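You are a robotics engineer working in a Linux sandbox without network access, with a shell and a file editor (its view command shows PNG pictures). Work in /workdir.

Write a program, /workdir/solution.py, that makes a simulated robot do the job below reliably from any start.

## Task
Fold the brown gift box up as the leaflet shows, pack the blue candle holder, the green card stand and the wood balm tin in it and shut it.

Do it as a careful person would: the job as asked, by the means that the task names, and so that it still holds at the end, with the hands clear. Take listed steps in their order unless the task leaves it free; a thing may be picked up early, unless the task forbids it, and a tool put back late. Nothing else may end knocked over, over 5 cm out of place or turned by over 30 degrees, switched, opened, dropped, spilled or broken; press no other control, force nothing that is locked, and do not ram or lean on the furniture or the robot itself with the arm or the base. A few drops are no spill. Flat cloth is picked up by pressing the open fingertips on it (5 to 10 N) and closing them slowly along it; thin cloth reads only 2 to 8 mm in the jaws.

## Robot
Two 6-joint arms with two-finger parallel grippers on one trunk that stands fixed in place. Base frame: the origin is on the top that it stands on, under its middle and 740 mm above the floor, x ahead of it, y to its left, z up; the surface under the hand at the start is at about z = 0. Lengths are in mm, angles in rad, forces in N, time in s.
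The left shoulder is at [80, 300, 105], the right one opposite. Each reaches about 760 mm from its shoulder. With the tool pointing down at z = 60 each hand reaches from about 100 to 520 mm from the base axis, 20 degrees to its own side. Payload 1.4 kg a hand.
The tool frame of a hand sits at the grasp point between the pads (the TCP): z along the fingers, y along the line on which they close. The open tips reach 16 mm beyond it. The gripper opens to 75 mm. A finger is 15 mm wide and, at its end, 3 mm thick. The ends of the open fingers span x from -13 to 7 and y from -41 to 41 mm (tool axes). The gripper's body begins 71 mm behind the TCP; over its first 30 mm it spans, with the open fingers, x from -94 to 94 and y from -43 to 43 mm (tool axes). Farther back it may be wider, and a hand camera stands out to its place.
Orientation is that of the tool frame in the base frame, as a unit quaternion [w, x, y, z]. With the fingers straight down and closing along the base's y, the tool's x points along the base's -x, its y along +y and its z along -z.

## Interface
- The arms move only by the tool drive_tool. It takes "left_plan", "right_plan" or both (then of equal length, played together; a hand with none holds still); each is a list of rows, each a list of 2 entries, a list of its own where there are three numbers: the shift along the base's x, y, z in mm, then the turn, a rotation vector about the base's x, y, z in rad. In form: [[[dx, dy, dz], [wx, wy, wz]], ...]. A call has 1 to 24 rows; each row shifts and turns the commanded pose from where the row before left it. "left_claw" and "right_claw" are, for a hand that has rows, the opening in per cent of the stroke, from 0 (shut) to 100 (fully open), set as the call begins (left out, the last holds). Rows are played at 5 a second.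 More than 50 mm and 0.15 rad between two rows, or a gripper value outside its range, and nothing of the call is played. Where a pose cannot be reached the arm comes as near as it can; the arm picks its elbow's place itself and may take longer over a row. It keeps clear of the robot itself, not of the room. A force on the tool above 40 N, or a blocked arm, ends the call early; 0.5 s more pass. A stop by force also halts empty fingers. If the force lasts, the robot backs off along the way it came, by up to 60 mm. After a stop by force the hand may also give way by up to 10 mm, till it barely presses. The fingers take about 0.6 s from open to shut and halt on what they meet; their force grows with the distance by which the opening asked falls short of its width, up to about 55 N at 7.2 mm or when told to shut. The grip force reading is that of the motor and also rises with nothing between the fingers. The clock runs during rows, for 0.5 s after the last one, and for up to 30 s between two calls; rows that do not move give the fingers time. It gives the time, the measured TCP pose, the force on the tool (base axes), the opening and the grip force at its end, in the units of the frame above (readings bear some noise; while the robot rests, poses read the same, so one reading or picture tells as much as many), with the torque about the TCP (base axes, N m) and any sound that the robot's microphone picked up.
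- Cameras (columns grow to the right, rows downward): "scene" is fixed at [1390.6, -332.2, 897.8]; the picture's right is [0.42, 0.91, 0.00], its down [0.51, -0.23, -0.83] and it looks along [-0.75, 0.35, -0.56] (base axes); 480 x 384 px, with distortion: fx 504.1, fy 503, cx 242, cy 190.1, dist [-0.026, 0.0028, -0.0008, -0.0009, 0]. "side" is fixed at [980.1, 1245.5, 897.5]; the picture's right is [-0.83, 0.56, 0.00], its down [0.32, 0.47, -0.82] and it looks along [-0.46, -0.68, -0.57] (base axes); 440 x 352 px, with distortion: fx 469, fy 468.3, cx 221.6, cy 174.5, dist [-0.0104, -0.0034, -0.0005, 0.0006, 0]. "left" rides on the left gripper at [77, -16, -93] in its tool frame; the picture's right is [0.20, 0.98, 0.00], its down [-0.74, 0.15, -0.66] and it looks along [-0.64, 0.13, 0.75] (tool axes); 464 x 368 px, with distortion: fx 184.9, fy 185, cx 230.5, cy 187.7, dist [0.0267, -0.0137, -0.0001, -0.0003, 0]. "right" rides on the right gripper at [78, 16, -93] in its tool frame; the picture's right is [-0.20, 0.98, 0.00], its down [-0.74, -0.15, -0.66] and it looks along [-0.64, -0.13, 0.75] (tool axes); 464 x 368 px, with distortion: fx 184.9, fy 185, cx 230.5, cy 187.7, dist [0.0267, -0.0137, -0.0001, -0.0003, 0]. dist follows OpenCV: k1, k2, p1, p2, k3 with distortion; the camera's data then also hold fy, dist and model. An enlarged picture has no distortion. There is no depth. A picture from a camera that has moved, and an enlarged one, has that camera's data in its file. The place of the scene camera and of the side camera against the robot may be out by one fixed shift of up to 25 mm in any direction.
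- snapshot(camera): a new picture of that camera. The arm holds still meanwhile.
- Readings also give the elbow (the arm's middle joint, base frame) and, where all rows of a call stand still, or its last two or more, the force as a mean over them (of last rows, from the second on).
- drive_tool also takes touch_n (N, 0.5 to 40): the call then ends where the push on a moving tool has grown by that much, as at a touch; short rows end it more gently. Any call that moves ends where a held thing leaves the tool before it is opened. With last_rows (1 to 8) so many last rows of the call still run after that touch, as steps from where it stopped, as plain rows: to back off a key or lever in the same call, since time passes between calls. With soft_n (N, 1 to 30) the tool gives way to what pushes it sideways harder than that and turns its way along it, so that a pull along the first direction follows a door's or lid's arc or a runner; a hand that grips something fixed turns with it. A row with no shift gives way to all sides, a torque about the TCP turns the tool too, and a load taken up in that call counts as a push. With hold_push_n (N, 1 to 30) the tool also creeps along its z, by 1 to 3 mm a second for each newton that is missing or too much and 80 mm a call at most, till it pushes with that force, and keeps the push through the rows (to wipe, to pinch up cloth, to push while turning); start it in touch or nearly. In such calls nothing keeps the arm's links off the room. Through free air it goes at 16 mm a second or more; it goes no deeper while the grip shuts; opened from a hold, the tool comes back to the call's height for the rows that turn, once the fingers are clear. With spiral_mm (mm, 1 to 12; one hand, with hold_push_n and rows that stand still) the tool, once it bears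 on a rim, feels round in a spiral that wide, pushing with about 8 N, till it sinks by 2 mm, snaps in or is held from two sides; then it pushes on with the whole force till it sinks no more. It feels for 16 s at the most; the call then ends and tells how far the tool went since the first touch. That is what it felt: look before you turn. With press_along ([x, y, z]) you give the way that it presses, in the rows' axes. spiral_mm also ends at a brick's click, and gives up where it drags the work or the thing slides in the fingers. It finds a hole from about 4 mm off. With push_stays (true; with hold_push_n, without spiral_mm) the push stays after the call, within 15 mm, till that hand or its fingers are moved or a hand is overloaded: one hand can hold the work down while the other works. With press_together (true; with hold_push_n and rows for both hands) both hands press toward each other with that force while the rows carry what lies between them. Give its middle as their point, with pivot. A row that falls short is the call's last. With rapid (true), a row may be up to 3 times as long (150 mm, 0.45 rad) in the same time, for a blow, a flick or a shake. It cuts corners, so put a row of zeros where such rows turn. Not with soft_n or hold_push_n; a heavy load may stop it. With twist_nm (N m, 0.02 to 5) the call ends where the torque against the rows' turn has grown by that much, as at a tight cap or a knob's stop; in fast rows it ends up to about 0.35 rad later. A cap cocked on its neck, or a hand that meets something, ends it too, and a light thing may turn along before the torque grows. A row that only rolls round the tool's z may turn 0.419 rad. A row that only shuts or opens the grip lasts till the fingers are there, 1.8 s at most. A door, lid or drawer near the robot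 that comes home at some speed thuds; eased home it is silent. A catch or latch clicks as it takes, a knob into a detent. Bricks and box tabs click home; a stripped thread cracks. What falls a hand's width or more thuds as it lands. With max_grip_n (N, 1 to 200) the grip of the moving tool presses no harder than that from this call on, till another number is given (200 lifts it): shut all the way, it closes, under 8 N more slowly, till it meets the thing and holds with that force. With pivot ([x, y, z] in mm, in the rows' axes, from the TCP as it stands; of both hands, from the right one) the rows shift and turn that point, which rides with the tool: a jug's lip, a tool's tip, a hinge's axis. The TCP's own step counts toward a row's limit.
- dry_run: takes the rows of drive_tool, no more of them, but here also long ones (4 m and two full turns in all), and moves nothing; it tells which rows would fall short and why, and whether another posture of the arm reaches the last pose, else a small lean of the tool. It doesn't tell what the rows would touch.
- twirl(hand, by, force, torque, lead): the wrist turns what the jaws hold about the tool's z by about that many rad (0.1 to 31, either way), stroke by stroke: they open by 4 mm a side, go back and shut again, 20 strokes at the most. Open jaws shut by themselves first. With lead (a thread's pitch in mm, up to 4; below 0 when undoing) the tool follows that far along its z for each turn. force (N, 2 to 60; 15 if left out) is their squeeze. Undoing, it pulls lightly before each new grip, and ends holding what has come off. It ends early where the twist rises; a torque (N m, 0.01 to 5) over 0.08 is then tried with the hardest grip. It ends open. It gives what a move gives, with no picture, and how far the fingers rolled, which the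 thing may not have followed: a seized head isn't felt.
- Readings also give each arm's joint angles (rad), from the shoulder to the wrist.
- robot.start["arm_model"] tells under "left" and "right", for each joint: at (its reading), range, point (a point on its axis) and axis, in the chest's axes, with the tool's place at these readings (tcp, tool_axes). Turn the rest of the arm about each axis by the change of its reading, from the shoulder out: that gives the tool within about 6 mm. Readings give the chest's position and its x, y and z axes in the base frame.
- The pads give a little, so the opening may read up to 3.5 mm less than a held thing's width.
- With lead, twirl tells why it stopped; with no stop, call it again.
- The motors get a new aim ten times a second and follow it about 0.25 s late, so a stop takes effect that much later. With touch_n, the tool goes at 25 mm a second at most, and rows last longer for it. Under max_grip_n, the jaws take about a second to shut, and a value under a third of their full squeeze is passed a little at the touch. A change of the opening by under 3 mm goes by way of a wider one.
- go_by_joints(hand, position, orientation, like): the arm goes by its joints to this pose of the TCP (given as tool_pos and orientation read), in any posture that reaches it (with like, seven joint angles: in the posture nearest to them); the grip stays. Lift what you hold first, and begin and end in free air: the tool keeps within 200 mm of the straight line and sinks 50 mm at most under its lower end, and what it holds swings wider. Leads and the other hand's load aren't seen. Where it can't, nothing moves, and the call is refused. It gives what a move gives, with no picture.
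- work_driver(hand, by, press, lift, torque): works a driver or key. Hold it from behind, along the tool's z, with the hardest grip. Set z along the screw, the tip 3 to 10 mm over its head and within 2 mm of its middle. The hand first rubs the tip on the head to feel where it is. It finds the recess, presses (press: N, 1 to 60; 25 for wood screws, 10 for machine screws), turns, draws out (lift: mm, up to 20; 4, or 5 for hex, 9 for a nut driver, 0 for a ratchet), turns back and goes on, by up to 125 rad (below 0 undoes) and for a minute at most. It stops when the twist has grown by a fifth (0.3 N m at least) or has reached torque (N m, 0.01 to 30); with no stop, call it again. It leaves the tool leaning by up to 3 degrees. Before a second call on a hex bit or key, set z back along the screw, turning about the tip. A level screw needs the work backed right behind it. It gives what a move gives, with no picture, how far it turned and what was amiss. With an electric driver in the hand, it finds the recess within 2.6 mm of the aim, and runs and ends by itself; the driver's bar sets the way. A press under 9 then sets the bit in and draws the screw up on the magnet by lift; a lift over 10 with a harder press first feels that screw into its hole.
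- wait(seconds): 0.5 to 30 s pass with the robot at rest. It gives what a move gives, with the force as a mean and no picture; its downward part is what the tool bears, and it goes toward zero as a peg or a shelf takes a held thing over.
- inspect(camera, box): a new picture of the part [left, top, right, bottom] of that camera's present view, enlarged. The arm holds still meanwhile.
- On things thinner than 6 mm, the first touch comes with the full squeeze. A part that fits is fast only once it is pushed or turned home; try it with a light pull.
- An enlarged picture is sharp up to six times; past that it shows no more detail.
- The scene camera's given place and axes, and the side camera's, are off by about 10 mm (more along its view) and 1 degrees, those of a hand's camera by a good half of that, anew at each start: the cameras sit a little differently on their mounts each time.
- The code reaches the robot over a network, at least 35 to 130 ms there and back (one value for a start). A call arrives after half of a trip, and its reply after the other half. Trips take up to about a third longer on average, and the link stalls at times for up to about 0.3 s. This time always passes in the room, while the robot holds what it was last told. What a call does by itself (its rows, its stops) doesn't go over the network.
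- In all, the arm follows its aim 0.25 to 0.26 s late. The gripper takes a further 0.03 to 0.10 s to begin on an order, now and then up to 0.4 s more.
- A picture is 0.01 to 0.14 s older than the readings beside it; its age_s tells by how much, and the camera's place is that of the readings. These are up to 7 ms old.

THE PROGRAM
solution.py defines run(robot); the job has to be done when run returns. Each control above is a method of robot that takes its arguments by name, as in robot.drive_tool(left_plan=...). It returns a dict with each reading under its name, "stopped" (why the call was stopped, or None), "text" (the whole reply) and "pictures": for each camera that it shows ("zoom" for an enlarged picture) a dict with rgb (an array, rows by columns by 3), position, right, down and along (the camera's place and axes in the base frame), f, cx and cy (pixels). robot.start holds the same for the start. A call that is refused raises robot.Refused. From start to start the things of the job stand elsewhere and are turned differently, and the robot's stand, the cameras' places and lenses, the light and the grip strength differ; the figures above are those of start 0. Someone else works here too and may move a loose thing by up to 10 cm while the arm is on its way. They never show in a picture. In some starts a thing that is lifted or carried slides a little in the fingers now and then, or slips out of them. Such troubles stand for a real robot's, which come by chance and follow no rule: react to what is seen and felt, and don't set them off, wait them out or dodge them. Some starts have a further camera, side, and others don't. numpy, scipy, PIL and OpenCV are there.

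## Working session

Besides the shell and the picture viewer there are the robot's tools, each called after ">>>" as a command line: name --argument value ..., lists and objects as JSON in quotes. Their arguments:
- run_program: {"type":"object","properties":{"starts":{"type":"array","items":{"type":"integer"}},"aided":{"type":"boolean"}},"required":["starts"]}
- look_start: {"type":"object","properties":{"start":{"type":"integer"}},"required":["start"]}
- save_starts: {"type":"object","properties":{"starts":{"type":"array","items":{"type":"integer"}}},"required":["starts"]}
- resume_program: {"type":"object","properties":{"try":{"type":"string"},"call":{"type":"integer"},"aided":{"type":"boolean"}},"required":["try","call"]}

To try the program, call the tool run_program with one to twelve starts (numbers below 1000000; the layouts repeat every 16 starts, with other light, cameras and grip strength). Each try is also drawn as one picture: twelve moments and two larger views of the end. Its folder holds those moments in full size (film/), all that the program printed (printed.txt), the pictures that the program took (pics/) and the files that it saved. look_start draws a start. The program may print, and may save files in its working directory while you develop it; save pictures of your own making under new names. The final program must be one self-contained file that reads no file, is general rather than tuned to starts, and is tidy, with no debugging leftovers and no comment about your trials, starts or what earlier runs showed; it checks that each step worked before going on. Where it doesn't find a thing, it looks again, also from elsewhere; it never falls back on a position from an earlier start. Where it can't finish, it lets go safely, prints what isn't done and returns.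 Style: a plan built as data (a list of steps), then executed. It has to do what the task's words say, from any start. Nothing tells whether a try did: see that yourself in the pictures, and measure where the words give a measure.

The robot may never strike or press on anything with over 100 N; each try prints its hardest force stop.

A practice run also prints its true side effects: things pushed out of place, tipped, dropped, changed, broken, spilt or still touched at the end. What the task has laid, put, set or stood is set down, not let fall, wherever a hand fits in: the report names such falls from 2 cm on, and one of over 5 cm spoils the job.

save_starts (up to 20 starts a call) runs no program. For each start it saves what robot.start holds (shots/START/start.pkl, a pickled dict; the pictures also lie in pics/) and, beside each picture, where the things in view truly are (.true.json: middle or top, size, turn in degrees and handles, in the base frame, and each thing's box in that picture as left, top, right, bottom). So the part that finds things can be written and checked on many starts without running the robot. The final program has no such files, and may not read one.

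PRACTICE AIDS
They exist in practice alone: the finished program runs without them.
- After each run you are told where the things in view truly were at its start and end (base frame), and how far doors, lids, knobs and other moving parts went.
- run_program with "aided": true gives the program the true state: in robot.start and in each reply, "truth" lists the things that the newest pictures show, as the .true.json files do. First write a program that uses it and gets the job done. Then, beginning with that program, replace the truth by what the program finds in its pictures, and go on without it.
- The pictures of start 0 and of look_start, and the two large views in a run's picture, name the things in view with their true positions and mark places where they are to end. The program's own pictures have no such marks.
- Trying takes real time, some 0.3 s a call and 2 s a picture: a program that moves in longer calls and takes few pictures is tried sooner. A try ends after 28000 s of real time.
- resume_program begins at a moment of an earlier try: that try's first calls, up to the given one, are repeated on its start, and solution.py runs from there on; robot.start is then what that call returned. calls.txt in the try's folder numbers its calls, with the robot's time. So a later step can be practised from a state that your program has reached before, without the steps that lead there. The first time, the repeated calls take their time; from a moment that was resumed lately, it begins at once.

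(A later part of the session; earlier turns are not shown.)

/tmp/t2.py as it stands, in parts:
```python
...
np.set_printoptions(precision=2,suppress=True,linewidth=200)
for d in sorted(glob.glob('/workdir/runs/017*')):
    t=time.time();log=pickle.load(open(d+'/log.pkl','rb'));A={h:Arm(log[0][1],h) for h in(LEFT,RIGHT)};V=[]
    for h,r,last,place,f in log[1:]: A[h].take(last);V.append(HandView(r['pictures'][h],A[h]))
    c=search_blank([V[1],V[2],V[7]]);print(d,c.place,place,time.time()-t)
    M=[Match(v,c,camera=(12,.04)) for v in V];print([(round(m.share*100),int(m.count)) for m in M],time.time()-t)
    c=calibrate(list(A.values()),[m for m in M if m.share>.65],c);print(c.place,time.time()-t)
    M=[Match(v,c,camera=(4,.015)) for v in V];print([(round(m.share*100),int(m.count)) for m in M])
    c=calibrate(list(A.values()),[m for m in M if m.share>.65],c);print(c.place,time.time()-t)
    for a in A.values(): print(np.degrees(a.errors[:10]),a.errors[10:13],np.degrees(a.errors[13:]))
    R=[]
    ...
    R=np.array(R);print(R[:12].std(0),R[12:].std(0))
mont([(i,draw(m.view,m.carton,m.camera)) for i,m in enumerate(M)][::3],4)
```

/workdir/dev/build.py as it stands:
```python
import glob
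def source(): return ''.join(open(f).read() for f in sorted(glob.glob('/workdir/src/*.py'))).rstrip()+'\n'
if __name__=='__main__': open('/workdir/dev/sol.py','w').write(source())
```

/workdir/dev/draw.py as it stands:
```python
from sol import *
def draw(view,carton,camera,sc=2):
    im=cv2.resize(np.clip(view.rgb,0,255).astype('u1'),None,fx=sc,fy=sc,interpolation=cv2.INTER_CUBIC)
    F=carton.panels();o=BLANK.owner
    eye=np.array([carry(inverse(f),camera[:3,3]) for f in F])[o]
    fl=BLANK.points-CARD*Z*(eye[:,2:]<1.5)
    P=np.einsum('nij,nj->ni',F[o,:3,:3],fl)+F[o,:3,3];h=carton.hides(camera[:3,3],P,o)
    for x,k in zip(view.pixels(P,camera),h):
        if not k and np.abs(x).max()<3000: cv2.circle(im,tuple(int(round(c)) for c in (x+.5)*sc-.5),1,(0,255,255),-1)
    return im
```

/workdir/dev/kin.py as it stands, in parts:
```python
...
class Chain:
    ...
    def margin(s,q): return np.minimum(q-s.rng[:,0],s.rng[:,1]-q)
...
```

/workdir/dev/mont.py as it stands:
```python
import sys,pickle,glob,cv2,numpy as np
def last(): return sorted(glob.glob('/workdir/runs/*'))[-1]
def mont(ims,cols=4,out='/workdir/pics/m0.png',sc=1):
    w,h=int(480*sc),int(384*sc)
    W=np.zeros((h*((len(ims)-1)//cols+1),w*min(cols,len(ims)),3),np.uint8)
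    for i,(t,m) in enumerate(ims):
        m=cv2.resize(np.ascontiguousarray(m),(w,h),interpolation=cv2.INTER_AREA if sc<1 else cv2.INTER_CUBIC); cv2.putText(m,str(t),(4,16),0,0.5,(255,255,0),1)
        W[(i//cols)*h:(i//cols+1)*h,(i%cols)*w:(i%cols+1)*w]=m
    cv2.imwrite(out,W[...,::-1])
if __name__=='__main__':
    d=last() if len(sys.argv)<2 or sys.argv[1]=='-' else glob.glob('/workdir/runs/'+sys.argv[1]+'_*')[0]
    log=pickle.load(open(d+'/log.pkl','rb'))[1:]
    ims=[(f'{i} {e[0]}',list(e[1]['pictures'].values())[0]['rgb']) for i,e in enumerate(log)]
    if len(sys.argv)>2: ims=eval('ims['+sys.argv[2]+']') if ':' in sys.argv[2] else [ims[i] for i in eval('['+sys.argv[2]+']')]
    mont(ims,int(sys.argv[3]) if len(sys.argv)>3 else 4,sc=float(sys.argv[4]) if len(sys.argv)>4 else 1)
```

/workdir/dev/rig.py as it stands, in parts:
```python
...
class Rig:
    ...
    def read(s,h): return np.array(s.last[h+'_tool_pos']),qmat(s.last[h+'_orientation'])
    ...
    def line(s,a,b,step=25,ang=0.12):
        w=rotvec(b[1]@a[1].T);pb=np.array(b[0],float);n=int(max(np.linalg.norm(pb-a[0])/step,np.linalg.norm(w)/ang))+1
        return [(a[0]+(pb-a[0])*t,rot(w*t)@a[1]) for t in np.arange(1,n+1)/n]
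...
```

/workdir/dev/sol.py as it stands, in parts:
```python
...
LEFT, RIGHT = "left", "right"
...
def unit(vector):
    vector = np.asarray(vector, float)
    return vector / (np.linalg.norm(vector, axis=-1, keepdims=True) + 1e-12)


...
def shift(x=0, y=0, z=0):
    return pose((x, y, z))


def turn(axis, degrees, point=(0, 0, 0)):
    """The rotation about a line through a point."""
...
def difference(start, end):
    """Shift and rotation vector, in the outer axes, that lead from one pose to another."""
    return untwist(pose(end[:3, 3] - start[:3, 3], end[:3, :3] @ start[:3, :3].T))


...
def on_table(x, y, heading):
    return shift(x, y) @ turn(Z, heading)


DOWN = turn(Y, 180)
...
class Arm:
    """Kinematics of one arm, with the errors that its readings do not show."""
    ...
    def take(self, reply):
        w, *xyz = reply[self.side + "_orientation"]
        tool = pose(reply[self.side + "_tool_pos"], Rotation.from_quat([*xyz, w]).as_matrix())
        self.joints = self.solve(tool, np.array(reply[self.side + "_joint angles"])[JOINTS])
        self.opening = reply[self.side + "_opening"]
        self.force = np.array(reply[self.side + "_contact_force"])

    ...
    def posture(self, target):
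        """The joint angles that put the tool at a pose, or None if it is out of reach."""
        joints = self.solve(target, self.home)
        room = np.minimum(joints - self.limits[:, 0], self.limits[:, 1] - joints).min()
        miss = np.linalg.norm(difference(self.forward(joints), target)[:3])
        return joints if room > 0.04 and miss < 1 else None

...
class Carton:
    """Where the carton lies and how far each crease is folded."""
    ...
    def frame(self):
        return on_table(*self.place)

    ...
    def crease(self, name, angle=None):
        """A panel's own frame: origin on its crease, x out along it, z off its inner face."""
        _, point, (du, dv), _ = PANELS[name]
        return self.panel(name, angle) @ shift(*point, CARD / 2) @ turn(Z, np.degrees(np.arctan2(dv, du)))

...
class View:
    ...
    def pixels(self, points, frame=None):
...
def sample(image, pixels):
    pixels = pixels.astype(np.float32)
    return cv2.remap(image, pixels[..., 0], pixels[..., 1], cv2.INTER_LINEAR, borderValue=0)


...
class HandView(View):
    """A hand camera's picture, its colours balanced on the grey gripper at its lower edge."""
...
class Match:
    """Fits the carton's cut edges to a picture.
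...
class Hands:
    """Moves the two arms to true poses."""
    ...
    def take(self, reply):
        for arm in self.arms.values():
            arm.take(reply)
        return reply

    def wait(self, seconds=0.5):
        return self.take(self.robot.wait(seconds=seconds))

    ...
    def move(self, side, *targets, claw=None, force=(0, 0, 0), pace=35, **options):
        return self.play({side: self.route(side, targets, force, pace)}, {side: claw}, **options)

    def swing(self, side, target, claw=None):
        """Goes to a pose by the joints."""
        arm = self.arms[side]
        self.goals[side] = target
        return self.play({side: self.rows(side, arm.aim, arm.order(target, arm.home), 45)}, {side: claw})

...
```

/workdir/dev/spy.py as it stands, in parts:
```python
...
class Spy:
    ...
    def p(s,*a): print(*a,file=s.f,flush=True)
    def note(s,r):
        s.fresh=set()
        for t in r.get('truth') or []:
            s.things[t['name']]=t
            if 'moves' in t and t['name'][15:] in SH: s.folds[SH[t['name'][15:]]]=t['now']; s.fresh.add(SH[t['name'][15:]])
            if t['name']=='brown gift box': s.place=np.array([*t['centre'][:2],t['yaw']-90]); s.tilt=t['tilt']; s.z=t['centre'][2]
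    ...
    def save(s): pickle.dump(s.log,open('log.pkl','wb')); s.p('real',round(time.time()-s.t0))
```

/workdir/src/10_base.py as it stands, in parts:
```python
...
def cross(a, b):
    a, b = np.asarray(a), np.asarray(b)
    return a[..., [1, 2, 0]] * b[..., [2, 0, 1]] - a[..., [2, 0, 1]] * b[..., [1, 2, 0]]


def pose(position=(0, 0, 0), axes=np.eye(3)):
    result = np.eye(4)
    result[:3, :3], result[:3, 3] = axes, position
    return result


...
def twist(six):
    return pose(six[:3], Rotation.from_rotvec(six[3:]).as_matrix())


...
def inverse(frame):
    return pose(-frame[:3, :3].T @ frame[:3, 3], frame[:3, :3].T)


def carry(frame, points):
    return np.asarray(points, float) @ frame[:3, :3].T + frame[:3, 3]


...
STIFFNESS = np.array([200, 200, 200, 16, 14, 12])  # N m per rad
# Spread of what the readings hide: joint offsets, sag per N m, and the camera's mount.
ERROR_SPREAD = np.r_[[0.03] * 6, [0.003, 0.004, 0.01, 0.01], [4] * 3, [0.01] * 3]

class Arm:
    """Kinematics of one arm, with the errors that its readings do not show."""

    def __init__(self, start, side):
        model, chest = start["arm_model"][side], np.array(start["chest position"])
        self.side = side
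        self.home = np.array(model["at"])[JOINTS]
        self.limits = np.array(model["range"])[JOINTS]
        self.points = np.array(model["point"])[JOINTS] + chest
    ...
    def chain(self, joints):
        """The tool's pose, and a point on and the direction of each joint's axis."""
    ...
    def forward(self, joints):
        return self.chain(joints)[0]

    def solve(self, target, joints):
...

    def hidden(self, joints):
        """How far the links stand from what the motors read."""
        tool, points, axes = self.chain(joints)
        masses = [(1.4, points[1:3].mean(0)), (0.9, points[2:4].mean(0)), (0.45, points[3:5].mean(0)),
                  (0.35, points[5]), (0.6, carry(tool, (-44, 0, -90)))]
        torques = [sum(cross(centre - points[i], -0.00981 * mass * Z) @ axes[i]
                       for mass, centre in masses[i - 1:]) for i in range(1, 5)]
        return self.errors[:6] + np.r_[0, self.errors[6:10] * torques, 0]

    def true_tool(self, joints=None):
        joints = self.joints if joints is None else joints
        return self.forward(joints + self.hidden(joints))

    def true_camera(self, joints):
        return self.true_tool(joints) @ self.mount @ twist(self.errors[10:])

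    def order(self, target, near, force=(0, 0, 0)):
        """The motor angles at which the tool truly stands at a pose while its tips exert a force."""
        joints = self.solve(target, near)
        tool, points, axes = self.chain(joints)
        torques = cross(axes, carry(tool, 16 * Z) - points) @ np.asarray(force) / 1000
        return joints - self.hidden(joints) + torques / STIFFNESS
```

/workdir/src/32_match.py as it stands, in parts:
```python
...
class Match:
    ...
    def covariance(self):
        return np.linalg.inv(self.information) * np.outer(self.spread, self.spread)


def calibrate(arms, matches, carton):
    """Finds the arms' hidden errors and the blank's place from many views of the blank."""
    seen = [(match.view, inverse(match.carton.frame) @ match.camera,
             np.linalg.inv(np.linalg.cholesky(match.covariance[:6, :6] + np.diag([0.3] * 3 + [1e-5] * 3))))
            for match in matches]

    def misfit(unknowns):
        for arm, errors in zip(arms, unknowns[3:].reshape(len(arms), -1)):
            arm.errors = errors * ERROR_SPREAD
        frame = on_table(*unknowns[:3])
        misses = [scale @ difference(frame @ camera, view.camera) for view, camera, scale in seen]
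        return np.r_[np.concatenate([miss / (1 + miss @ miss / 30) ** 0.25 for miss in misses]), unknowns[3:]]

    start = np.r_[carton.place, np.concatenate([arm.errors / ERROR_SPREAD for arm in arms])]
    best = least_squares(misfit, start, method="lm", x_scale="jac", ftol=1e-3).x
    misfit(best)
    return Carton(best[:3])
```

```bash
cd /workdir; python3 - <<'E'
s=open('src/10_base.py').read()
a=s.index('# Spread of what');b=s.index('class Arm')
s=s[:a]+'''WRIST_PLAY = 0.0042  # rad to either side
# Spread of what the readings hide: joint offsets, the arm's mount and the camera's mount.
ERROR_SPREAD = np.r_[0.008, 0.012, 0.008, [0.035] * 3, [4] * 3, [0.011] * 3, [4] * 3, [0.007] * 3]


'''+s[b:]
a=s.index('    def hidden')
s=s[:a]+'''    def hidden(self, joints):
        """How far the links stand from what the motors read: offsets, and play taken up by weight."""
        tool, points, axes = self.chain(joints)
        weight_at = 0.37 * points[5] + 0.63 * carry(tool, (-44, 0, -90))
        levers = (cross(weight_at - points[3:5], -Z) * axes[3:5]).sum(1)
        return self.errors[:6] + np.r_[0, 0, 0, WRIST_PLAY * np.tanh(levers / 5), 0]

    @property
    def stand(self):
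        return pose(self.points[0]) @ twist(self.errors[6:12]) @ pose(-self.points[0])

    def true_tool(self, joints=None):
        joints = self.joints if joints is None else joints
        return self.stand @ self.forward(joints + self.hidden(joints))

    def true_camera(self, joints):
        return self.true_tool(joints) @ self.mount @ twist(self.errors[12:])

    def order(self, target, near, force=(0, 0, 0)):
        """The motor angles at which the tool truly stands at a pose while its tips exert a force."""
        joints = self.solve(inverse(self.stand) @ target, near)
        tool, points, axes = self.chain(joints)
        torques = cross(axes, carry(tool, 16 * Z) - points) @ np.asarray(force) / 1000
        return joints - self.hidden(joints) + torques / STIFFNESS


'''
open('src/10_base.py','w').write(s)
s=open('src/32_match.py').read()
s=s.replace("match.covariance[:6, :6] + np.diag([0.3] * 3 + [1e-5] * 3)","4 * match.covariance[:6, :6] + np.diag([0.25] * 3 + [2e-6] * 3)")
open('src/32_match.py','w').write(s)
s=open('/tmp/t2.py').read()
s=s.replace("np.degrees(a.errors[:10]),a.errors[10:13],np.degrees(a.errors[13:])","np.degrees(a.errors[:6]),a.errors[6:9],np.degrees(a.errors[9:12]),a.errors[12:15],np.degrees(a.errors[15:])")
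s='\n'.join(l for l in s.split('\n') if 'camera=(4,.015)' not in l).replace("    c=calibrate(list(A.values()),[m for m in M if m.share>.65],c);print(c.place,time.time()-t)\n","",1).replace(";print([(round(m.share*100),int(m.count)) for m in M],time.time()-t)","")
s=s.replace("mont([(i,draw(m.view,m.carton,m.camera)) for i,m in enumerate(M)][::3],4)","""    for v in (V[2],V[19]):
        im=cv2.resize(v.rgb.astype('u1'),None,fx=4,fy=4,interpolation=cv2.INTER_CUBIC)
        for x in v.pixels(carry(v.arm.true_tool(v.joints),[(x,y,16) for x in(-7,7) for y in(-40.5,-37.5,37.5,40.5)]),v.camera): cv2.circle(im,tuple(int(c) for c in (x+.5)*4),2,(0,255,255),-1)
        ims.append((d[-3:],im[520:840,560:1280]))
cv2.imwrite('/workdir/pics/m0.png',np.vstack([np.hstack([m for _,m in ims[i:i+2]]) for i in range(0,8,2)])[...,::-1])""").replace("for d in sorted","ims=[]\nfor d in sorted")
open('/tmp/t2.py','w').write(s)
E
python3 dev/build.py; python3 /tmp/t2.py
```

```text
/workdir/runs/017_start17 [335.3 232.8  -6. ] [344. 231.  -4.] 1.1899476051330566
[345.69 233.34  -4.01] 11.671355724334717
[ 0.16  0.38 -0.34 -1.33  0.08  2.  ] [-4.05  4.95 -0.85] [ 0.04 -0.51 -0.3 ] [ 1.78 -3.16 -1.78] [-0.17  0.46  0.25]
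[-0.38  0.93  0.2   1.62 -3.37  2.93] [ 4.05 -4.95 -1.78] [-0.05 -0.82 -0.71] [2.95 2.49 7.97] [-0.4  -0.34 -0.21]
[0.63 0.81 0.63 0.17 0.13 0.08] [0.8  0.66 0.63 0.22 0.11 0.1 ]
/workdir/runs/017_start5 [340.97 243.63  21.  ] [338. 247.  23.] 1.1136865615844727
[335.16 246.2   22.59] 12.097508668899536
[ 0.05  0.28 -0.06  0.8  -0.29  0.56] [-0.52 -0.07 -3.03] [ 0.   -0.63 -0.09] [-0.25 -1.03 -4.22] [-0.09 -0.27 -0.25]
[-0.05  0.64  0.28  1.17  0.98  1.08] [ 0.52  0.07 -1.73] [ 0.06 -0.72 -0.1 ] [-1.92 -3.14 -3.22] [-0.55  0.06  0.16]
[0.56 0.92 0.44 0.11 0.16 0.11] [1.05 1.1  0.95 0.27 0.14 0.12]
/workdir/runs/017_start6 [302.03 232.9   15.  ] [295. 245.  18.] 0.9214024543762207
[286.2  251.93  18.73] 11.836549997329712
[-0.28  0.61  0.22  3.42  0.16 -2.66] [ 4.1   1.33 -3.92] [-0.2  -0.99  0.53] [-3.28  2.4  -5.86] [ 0.38 -0.31 -0.03]
[ 0.27  0.89  0.4  -1.21 -0.45  4.41] [-4.1  -1.33  0.21] [-0.24 -1.14  0.52] [ 6.82 -0.17  2.7 ] [ 0.31 -0.2  -0.13]
[0.33 0.72 0.66 0.13 0.2  0.14] [1.03 1.06 1.11 0.25 0.14 0.14]
/workdir/runs/017_start8 [461.57 267.27  21.  ] [462. 274.  21.] 0.9250192642211914
[458.31 280.1   21.77] 10.986182451248169
[-0.07  0.61  0.28  1.15  1.9   1.03] [ 1.56  0.13 -2.91] [-0.07 -1.2   0.13] [ 2.99  4.51 -1.92] [0.14 0.24 0.06]
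[ 0.13  0.64 -0.12 -0.8  -0.1   2.15] [-1.56 -0.13 -3.26] [ 0.13 -0.71  0.24] [-0.23  0.08 -2.83] [-0.46 -0.26 -0.11]
[0.74 1.08 1.17 0.22 0.22 0.17] [1.51 1.02 0.78 0.3  0.23 0.17]
```

View /workdir/pics/m0.png

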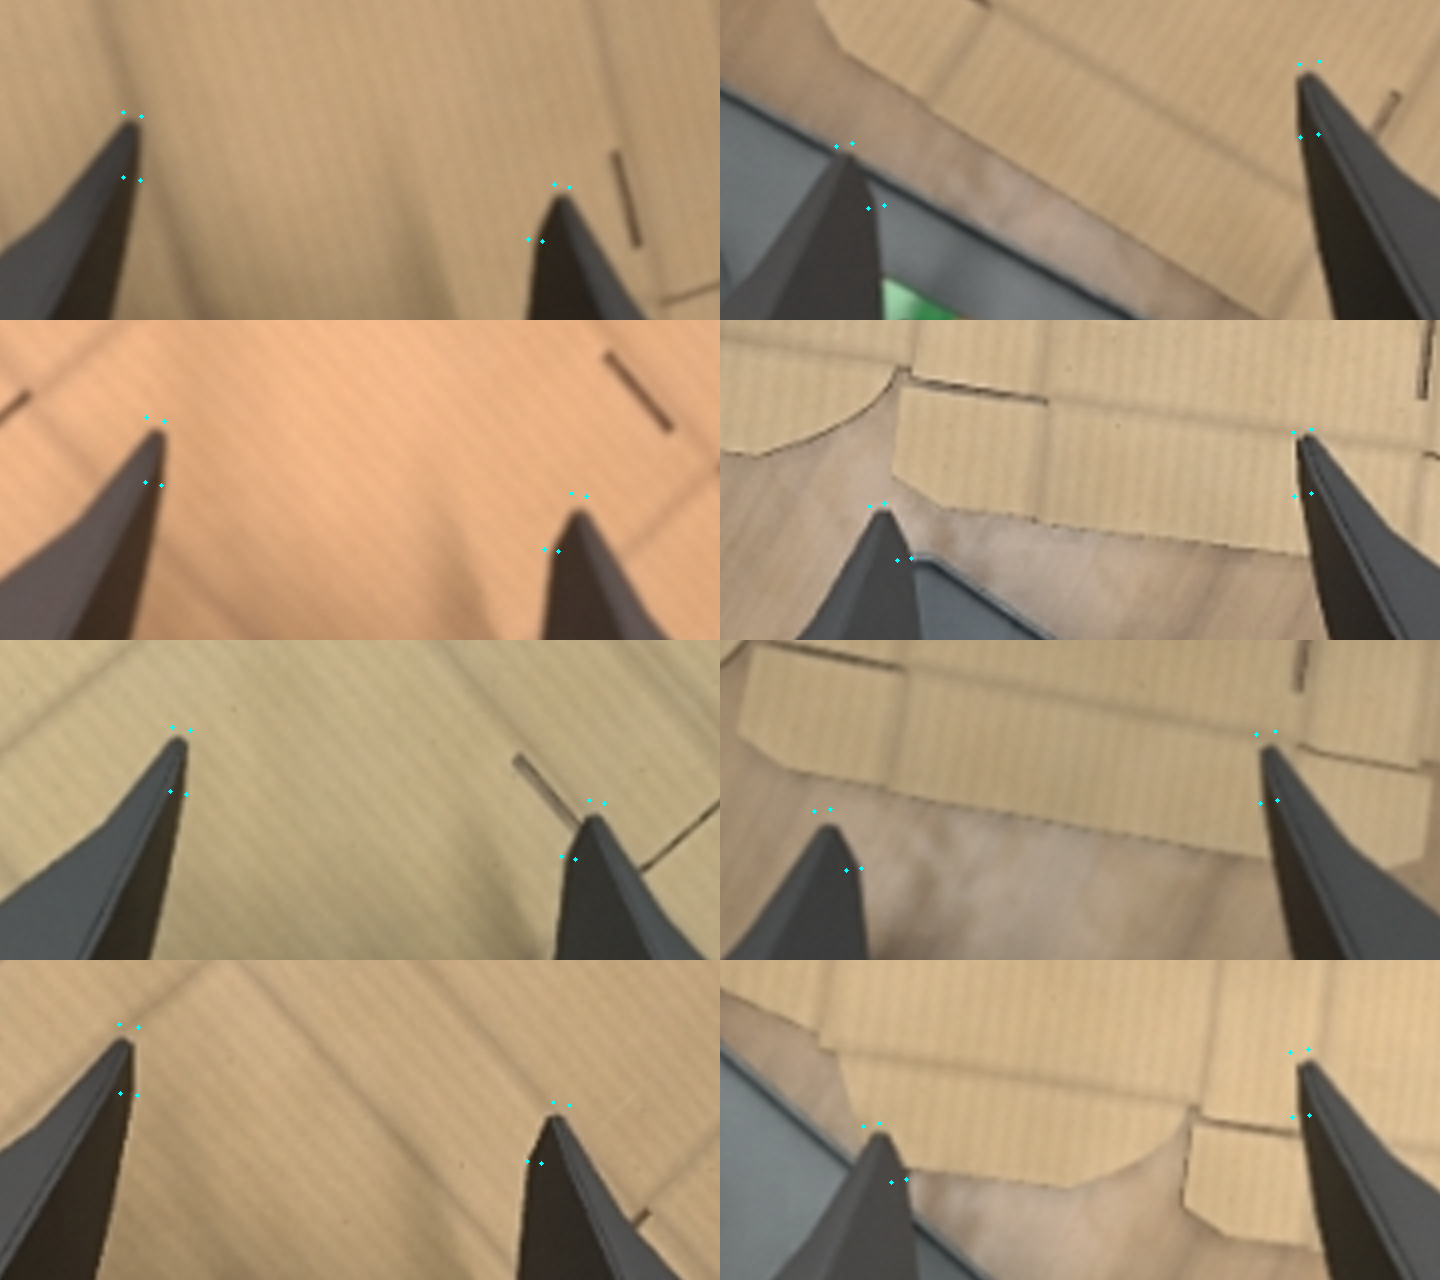

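```bash
cd /workdir
cat > dev/exp.py <<'E'
from sol import *
from spy import Spy
from draw import draw
import pickle,os,glob
def key(start): return '/workdir/cal/%d_%d.pkl'%tuple(np.round(np.array(start['pictures']['scene']['position'][:2])))
def make_cal(d):
    log=pickle.load(open(d+'/log.pkl','rb'));A={h:Arm(log[0][1],h) for h in(LEFT,RIGHT)};V=[]
    for h,r,last,place,f in log[1:]: A[h].take(last);V.append(HandView(r['pictures'][h],A[h]))
    c=Carton(place);c=calibrate(list(A.values()),[Match(v,c,camera=(12,.04)) for v in V],c)
    pickle.dump(({h:vars(a) for h,a in A.items()},c.frame@inverse(on_table(*place))),open(key(log[0][1]),'wb'))
def held(arm,p,out,side,roll):
    b=arm.points[0]; az=np.degrees(np.arctan2(p[1]-b[1],p[0]-b[0]))
    return shift(*p)@turn(Z,az)@turn(Y,-out)@turn(X,side)@turn(Z,roll)@DOWN
class Exp:
    def __init__(s,robot):
        g=s.g=Spy(robot); r=robot.snapshot(camera='scene'); g.note(r); A,s.G=pickle.load(open(key(r),'rb'))
        H=s.H=Hands.__new__(Hands); H.robot=g; H.arms={}
        for h in A: H.arms[h]=Arm.__new__(Arm); vars(H.arms[h]).update(A[h])
        H.wait()
        for a in H.arms.values(): a.aim=a.joints
        H.goals={h:a.true_tool() for h,a in H.arms.items()}
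    def truth(s):
        F=s.G@on_table(*s.g.place); c=Carton([F[0,3],F[1,3],np.degrees(np.arctan2(F[1,0],F[0,0]))]); c.folds.update(s.g.folds); return c
    def st(s,tag,h,F=None,snap=False,names=None):
        if snap: s.g.tag=tag; s.g.snapshot(camera=h if snap is True else snap)
        T=s.H.arms[h].true_tool(); e=difference(s.H.goals[h],T)[:3]
        s.g.st(f'{tag} lag{(e if F is None else F[:3,:3].T@e).round()}',h,names)
if __name__=='__main__':
    os.makedirs('/workdir/cal',exist_ok=True)
    for d in glob.glob('/workdir/runs/017*'): make_cal(d)
E
cd dev; python3 exp.py; cd ..; ls cal
cat > solution.py <<'E'
import sys; sys.path.insert(0,'/workdir/dev')
from exp import *
def run(robot):
    E=Exp(robot);g,H=E.g,E.H
    for name,roll,inner,grip,tilt in (('side+',90,3,10,3),('side-',-90,16,14,4)):
        C=E.truth().crease(name,0)
        op=inner+49.3+7
        T0=C@turn(Y,tilt,np.array([-inner,0,1.5]))@shift(op/2-inner,0,17.5)@turn(Z,-roll)@DOWN
        T1=T0@shift(0,-3.5*np.sign(roll),0)
        g.p(H.arms[LEFT].posture(T0),carry(inverse(C),T1[:3,3]))
        H.swing(LEFT,shift(z=40)@T0,claw=op);H.move(LEFT,shift(z=4)@T0,pace=15);E.st('above',LEFT,C)
        H.move(LEFT,T0,force=(0,0,-16),pace=4);E.st('press',LEFT,C,True)
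        H.move(LEFT,T1,T1,T1,T1,T1,force=(0,0,-16),claw=0,max_grip_n=grip);E.st('grip',LEFT,C,True)
        for a in (8,20,35,50,60):
            H.move(LEFT,C@turn(Y,-a)@inverse(C)@T1,force=(0,0,-16));E.st(f'a{a}',LEFT,C,a in(20,50))
        H.move(LEFT,H.goals[LEFT]@shift(z=-40),claw=75);E.st('off',LEFT,C)
        H.swing(LEFT,shift(z=80)@T0)
    g.save()
E
```

```text
1048_1577.pkl
726_-217.pkl
798_-392.pkl
856_-447.pkl
```

>>> run_program --starts '[8]' --aided true

```text
start 8: the program ran to its end; ended at 34 s after 32 calls; force stops 4, the hardest at 46 N; side effects: none; picture: runs/018_start8/film.png
truly, at the start (base frame, mm): brown gift box middle [462.0, 274.0, 2.0], turned 111.0 degrees; blue candle holder middle [200.0, 2.0, 14.0], turned 77.0 degrees; brown gift box inside top [461.0, 273.0, 3.0], turned 111.0 degrees; green card stand middle [283.0, -18.0, 14.0], turned 77.0 degrees; wood balm tin middle [366.0, -38.0, 14.0], turned 77.0 degrees; folded green t-shirt middle [455.0, -245.0, 31.0], turned 91.0 degrees; folded green t-shirt middle [445.0, -249.0, 10.0], turned 89.0 degrees; brown gift box back wall middle [363.0, 236.0, 2.0], turned to -0.0 degrees (shut 90.0, open 0.0); brown gift box right side middle [422.0, 378.0, 2.0], turned to 0.0 degrees (shut 90.0, open 0.0); brown gift box right back ear middle [324.0, 340.0, 2.0], turned to 0.0 degrees (shut 90.0, open 0.0); brown gift box front wall middle [561.0, 312.0, 2.0], turned to -0.0 degrees (shut 90.0, open 0.0); brown gift box lid middle [269.0, 199.0, 2.0], turned to 0.0 degrees (shut 90.0, open 0.0); brown gift box left side middle [502.0, 170.0, 2.0], turned to 0.0 degrees (shut 90.0, open 0.0); brown gift box left back ear middle [403.0, 132.0, 2.0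], turned to 0.0 degrees (shut 90.0, open 0.0); brown gift box right lid wing middle [229.0, 292.0, 2.0], turned to 0.0 degrees (shut 90.0, open 0.0); brown gift box right front ear middle [522.0, 416.0, 2.0], turned to -0.0 degrees (shut 90.0, open 0.0)
truly, at the end (base frame, mm): brown gift box middle [467.0, 302.0, 2.0], turned 114.0 degrees; blue candle holder middle [200.0, 2.0, 14.0], turned 77.0 degrees; brown gift box inside top [466.0, 301.0, 3.0], turned 114.0 degrees; green card stand middle [283.0, -18.0, 14.0], turned 77.0 degrees; wood balm tin middle [366.0, -38.0, 14.0], turned 77.0 degrees; brown gift box left side middle [513.0, 201.0, 2.0], turned to 0.3 degrees (shut 90.0, open 0.0); brown gift box left back ear middle [417.0, 157.0, 2.0], turned to 0.3 degrees (shut 90.0, open 0.0); folded green t-shirt middle [455.0, -245.0, 31.0], turned 91.0 degrees; folded green t-shirt middle [445.0, -249.0, 10.0], turned 89.0 degrees; brown gift box back wall middle [370.0, 258.0, 2.0], turned to 0.0 degrees (shut 90.0, open 0.0); brown gift box left front ear middle [611.0, 245.0, 2.0], turned to 0.2 degrees (shut 90.0, open 0.0); brown gift box left lid wing middle [317.0, 123.0, 2.0], turned to 0.0 degrees (shut 90.0, open 0.0); brown gift box front wall middle [564.0, 346.0, 2.0], turned to 0.0 degrees (shut 90.0, open 0.0); blue t-shirt middle [208.0, -283.0, 31.0], its own corners (two of the hem, then the upper outer ends) [[285.0, -276.0, 1.0], [213.0, -286.0, 1.0], [157.0, -182.0, 1.0], [262.0, -358.0, 1.0]], the middle of its top edge [123.0, -259.0, 5.0], 20% lying open; brown gift box wall top middle [589.0, 357.0, 2.0], turned to -0.1 degrees (shut 90.0, open 0.0); brown gift box lid middle [278.0, 217.0, 2.0], turned to -0.0 degrees (shut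 90.0, open 0.0)
truly, parts that move: brown gift box back wall turns from 90 (shut) to 0 (open) degrees: -0 at the start, -0 to 0.2 on the way, 0 at the end; brown gift box right side turns from 90 (shut) to 0 (open) degrees: 0 at the start, 0 to 35.8 on the way, 17.2 at the end; brown gift box right back ear turns from 90 (shut) to 0 (open) degrees: 0 at the start, 0 to 0.1 on the way, 0.1 at the end; brown gift box front wall turns from 90 (shut) to 0 (open) degrees: -0 at the start, -0 to 0.7 on the way, 0 at the end; brown gift box lid turns from 90 (shut) to 0 (open) degrees: 0 at the start, 0 to 0 on the way, -0 at the end; brown gift box left side turns from 90 (shut) to 0 (open) degrees: 0 at the start, 0 to 0.3 on the way, 0.3 at the end; brown gift box left back ear turns from 90 (shut) to 0 (open) degrees: 0 at the start, 0 to 0.3 on the way, 0.3 at the end; brown gift box right lid wing turns from 90 (shut) to 0 (open) degrees: 0 at the start, 0 to 0.2 on the way, 0.2 at the end
```

```bash
cd /workdir; cat > o <<'E'
#!/bin/bash
cd /workdir; n=$(ls -d runs/* | tail -1 | cut -c6-8); for d in runs/${n}_*; do echo "== $d"; cat $d/out.txt; tail -5 $d/printed.txt; done; [ $# -gt 0 ] && python3 dev/mont.py - "$@"; true
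E
chmod +x o; ./o 0:8 4 .8
```

```text
== runs/018_start8
[-0.3  0.6  1.5  1.1  1.5  0.1] [24.   0.  16.1]
above lag[2. 1. 1.] t=3.7 L F 1 0 0 o58.8 | [462. 274.  21.] 0 
press lag[ 2.  0. -2.] t=5.5 L F -0 -0 22 o58.8 | [462. 274.  21.] 0 
grip lag[ 3.  0. -3.] t=7.2 L F -1 3 22 o50.5 | [461. 276.  21.] 0 
a8 lag[ 2.  1. -2.] t=8.9 L F 2 3 24 o48.7 | [461. 276.  21.] 0 side+=8
a20 lag[ 1. -0. -2.] t=9.9 L F 0 3 23 o48.3 | [461. 276.  21.] 0 side+=21
a35 lag[ 2.  0. -2.] t=11.8 L F 0 1 22 o45.2 | [461. 276.  21.] 0 side+=36
  !! 13.2 ['stopped in row 3 (left hand): the force on the tool passed its limit at 40 N (the readings are from after the stop); the commanded pose is now the mea']
a50 lag[0. 0. 0.] t=13.2 L F 5 -1 3 o36.3 | [462. 277.  21.] 0 side+=17
  !! 14.7 ['left hand out of reach, approached as far as the arm can: row 3 (row 3: joint 4 at its end (1 is at the shoulder); short by 3.0 mm and 0.052 rad)', 'stopped in row 3 (left hand): the force on the tool passed its limit at 40 N (the readings are from after the stop); the commanded pose is now the mea']
a60 lag[0. 0. 0.] t=14.7 L F 6 -1 2 o10.9 | [472. 282.  20.] 0 side+=17
  !! 15.5 ['left hand out of reach, approached as far as the arm can: row 1 (row 1: joint 4 at its end (1 is at the shoulder); short by 18.0 mm and 0.0 rad)']
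off lag[0. 0. 0.] t=15.5 L F -14 3 18 o73.2 | [473. 281.  20.] 0 side+=17
[0.2 1.1 0.6 1.5 1.6 0.6] [17.7  0.  15.2]
above lag[ 13. -13.  -5.] t=21.0 L F 2 -0 26 o70.8 | [468. 276.  20.] 0 side+=17?
  !! 22.9 ['stopped in row 7 (left hand): the force on the tool passed its limit at 46 N (the readings are from after the stop); the commanded pose is now the mea']
press lag[0. 0. 0.] t=22.9 L F -2 1 13 o70.9 | [467. 276.  20.] 0 side+=17?
  !! 24.6 ['stopped in row 5 (left hand): the force on the tool passed its limit at 40 N (the readings are from after the stop); the commanded pose is now the mea']
grip lag[0. 0. 0.] t=24.6 L F 5 -2 12 o54.8 | [466. 275.  20.] 0 side+=17?
a8 lag[  6. -16.  -4.] t=25.8 L F 0 -5 31 o55.9 | [467. 275.  20.] 0 side+=17?
a20 lag[  4. -18.  -3.] t=26.8 L F -1 -4 30 o55.6 | [467. 275.  20.] 0 side+=17?
a35 lag[  3. -18.  -1.] t=28.1 L F -2 -1 30 o55.0 | [467. 275.  20.] 0 side+=17
a50 lag[  3. -16.   4.] t=29.5 L F -4 2 28 o54.8 | [467. 275.  20.] 0 side+=17
a60 lag[  2. -16.   6.] t=30.7 L F -4 3 28 o54.7 | [467. 275.  20.] 0 side+=17
off lag[ 3. -0. -1.] t=31.9 L F -0 -1 1 o74.3 | [465. 302.  24.] 0 side+=17
  !! 34.2 ['left hand out of reach, approached as far as the arm can: row 8 (row 8: joint 4 at its end (1 is at the shoulder); short by 4.0 mm and 0.035 rad)']
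real 34
```

```bash
cd /workdir
cat > /tmp/t4.py <<'E'
import sys;sys.path.insert(0,'/workdir/dev')
from exp import *
out=[]
for d in ('017_start8','017_start5'):
    log=pickle.load(open('/workdir/runs/'+d+'/log.pkl','rb'));A,G=pickle.load(open(key(log[0][1]),'rb'))
    gx,gy=np.meshgrid(np.arange(-50,700,1.),np.arange(850,-150,-1.));P=carry(G,np.stack([gx,gy,0*gx],-1));acc=np.zeros(P.shape);W=np.zeros(gx.shape)+1e-30
    for h,r,last,place,f in log[1:]:
        a=Arm.__new__(Arm);vars(a).update(A[h]);a.take(last);v=HandView(r['pictures'][h],a);c=v.camera
        m=np.zeros((368,464),'f4');m[2:135,2:-2]=1;m[2:-2,2:45]=1;m[2:-2,-45:-2]=1;m[2:230,2:90]=1;m[2:230,-90:-2]=1
        x=v.pixels(P,c);w=sample(m,x)*(carry(inverse(c),P)[...,2]>20)*unit(c[:3,3]-P)[...,2]**14;acc+=w[...,None]*sample(v.rgb,x);W+=w
    im=(acc/W[...,None]).astype('u1')
    for x in range(0,700,100): cv2.line(im,(x+50,0),(x+50,1000),(0,255,255),1);cv2.putText(im,str(x),(x+52,990),0,.5,(0,255,255))
    for y in range(-100,850,100): cv2.line(im,(0,850-y),(750,850-y),(0,255,255),1);cv2.putText(im,str(y),(2,848-y),0,.5,(0,255,255))
    out.append(im)
cv2.imwrite('/workdir/pics/m0.png',np.hstack(out)[...,::-1])
E
python3 /tmp/t4.py
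```

```text
(no output)
```

View /workdir/pics/m0.png

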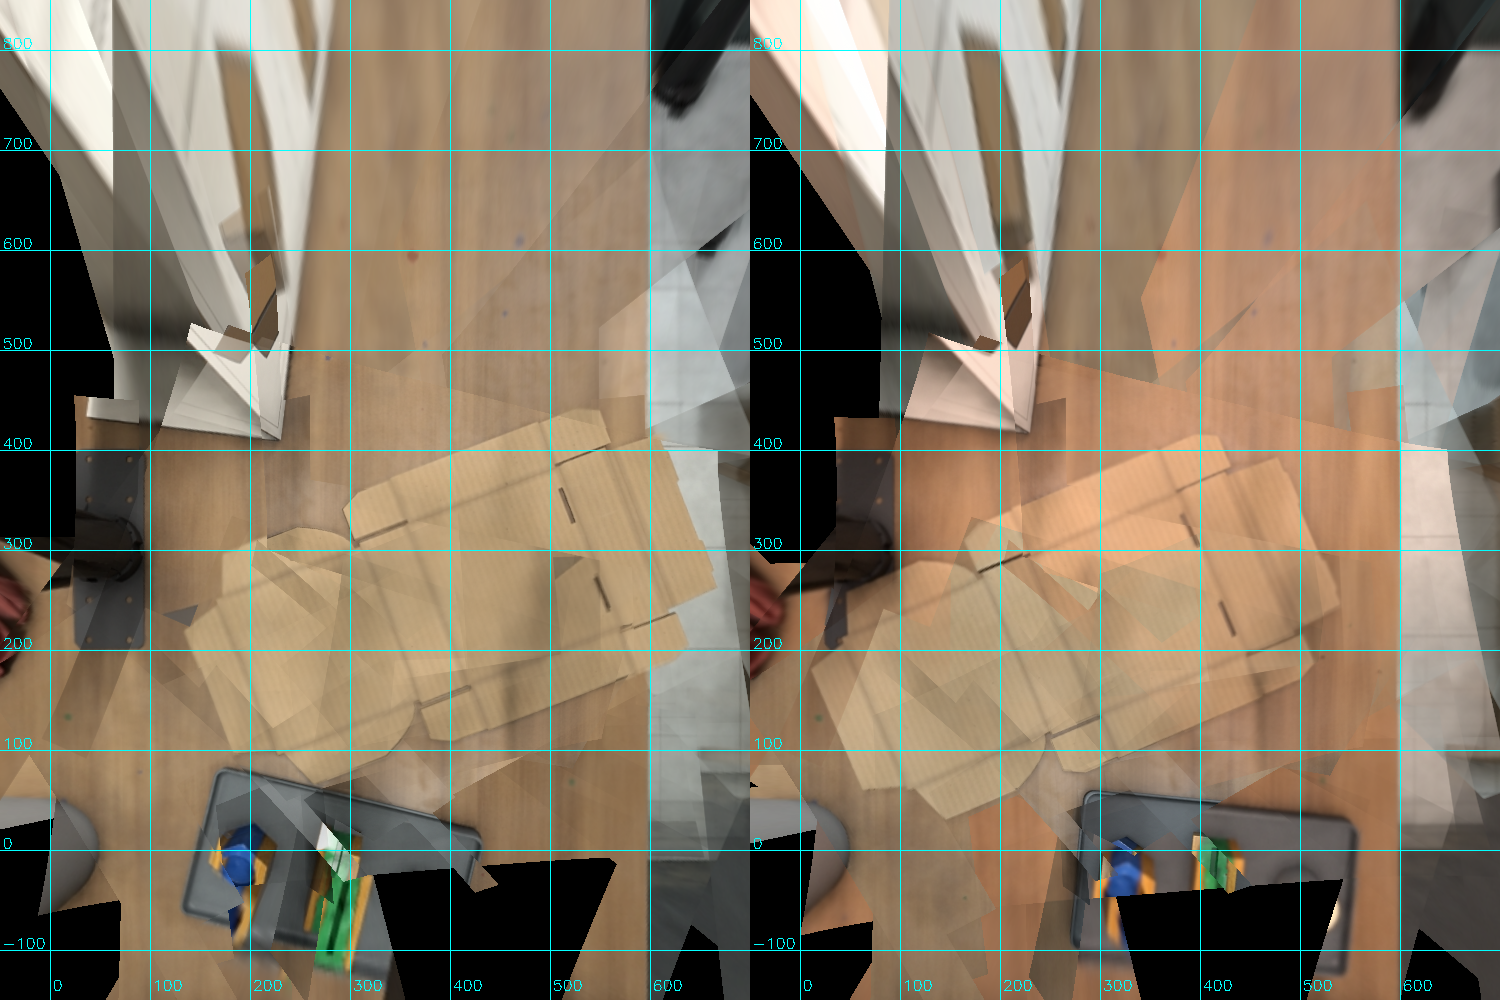

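```bash
cd /workdir
cat > /tmp/t5.py <<'E'
import sys;sys.path.insert(0,'/workdir/dev')
from exp import *
s=pickle.load(open('/workdir/shots/0/start.pkl','rb'));L=Arm(s,LEFT)
def mg(T,a=L):
    q=a.solve(T,a.home)
    if np.linalg.norm(difference(a.forward(q),T)[:3])>1: return ' far'
    m=np.minimum(q-a.limits[:,0],a.limits[:,1]-q);return '%3.0f%s'%(np.degrees(m.min()),'abcdef'[m.argmin()])
if __name__=='__main__':
  for pl in((430,255,0),(420,260,8)):
    c=Carton(pl)
    for n,sg in(('side+',1),('side-',-1),('wing+',1),('wing-',-1)):
        for u in ((-55,0) if 'side' in n else (10,)):
            C=c.crease(n,0)@shift(0,-sg*u,0)
            print(pl,n,u,[mg(C@turn(Y,-a)@shift(x,0,z)@turn(Z,-90*sg)@DOWN) for x,z in((25,18),(0,35)) for a in(-25,-15,0,30,50,62,68)])
E
python3 /tmp/t5.py
```

```text
(430, 255, 0) side+ -55 [' 24d', ' 28d', ' 32d', ' 32d', ' 24d', ' 14d', '  6d', ' 21d', ' 25d', ' 29d', ' 28d', ' 20d', '  9d', '  2d']
(430, 255, 0) side+ 0 [' 18d', ' 22d', ' 25d', ' 26d', ' 18d', '  8d', ' -0d', ' 14d', ' 19d', ' 22d', ' 22d', ' 14d', '  3d', ' -5d']
(430, 255, 0) side- -55 [' 13d', ' 20d', ' 29d', ' 41d', ' 38e', ' 26e', ' 20e', ' 10d', ' 18d', ' 27d', ' 37d', ' 38e', ' 27e', ' 22e']
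(430, 255, 0) side- 0 ['  4d', ' 12d', ' 22d', ' 34d', ' 36d', ' 26e', ' 20e', '  1d', ' 10d', ' 20d', ' 31d', ' 32d', ' 27e', ' 21e']
(430, 255, 0) wing+ 10 [' 30d', ' 34d', ' 37d', ' 36d', ' 27d', ' 17d', ' 12d', ' 25d', ' 29d', ' 33d', ' 31d', ' 23d', ' 15d', ' 10d']
(430, 255, 0) wing- 10 [' 22d', ' 29d', ' 37d', ' 37c', ' 33c', ' 27e', ' 22e', ' 18d', ' 25d', ' 33d', ' 37c', ' 35c', ' 29e', ' 25e']
(420, 260, 8) side+ -55 [' 30d', ' 33d', ' 34d', ' 28d', ' 16d', '  5d', ' -3d', ' 27d', ' 29d', ' 30d', ' 24d', ' 12d', '  1d', ' -6d']
(420, 260, 8) side+ 0 [' 25d', ' 27d', ' 29d', ' 23d', ' 12d', ' -1d', '-10d', ' 22d', ' 24d', ' 25d', ' 19d', '  7d', ' -5d', '-14d']
(420, 260, 8) side- -55 ['  8d', ' 17d', ' 29d', ' 46d', ' 39e', ' 26e', ' 20e', '  6d', ' 15d', ' 26d', ' 43d', ' 38e', ' 26e', ' 20e']
(420, 260, 8) side- 0 [' -2d', '  9d', ' 22d', ' 39d', ' 39e', ' 26e', ' 20e', ' -4d', '  7d', ' 20d', ' 37d', ' 38e', ' 26e', ' 20e']
(420, 260, 8) wing+ 10 [' 34d', ' 36d', ' 36c', ' 29d', ' 18d', '  9d', '  4d', ' 28d', ' 31d', ' 32d', ' 25d', ' 15d', '  8d', '  3d']
(420, 260, 8) wing- 10 [' 18d', ' 26d', ' 37d', ' 35c', ' 26c', ' 23c', ' 20e', ' 14d', ' 22d', ' 33d', ' 34c', ' 26c', ' 25c', ' 20e']
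```

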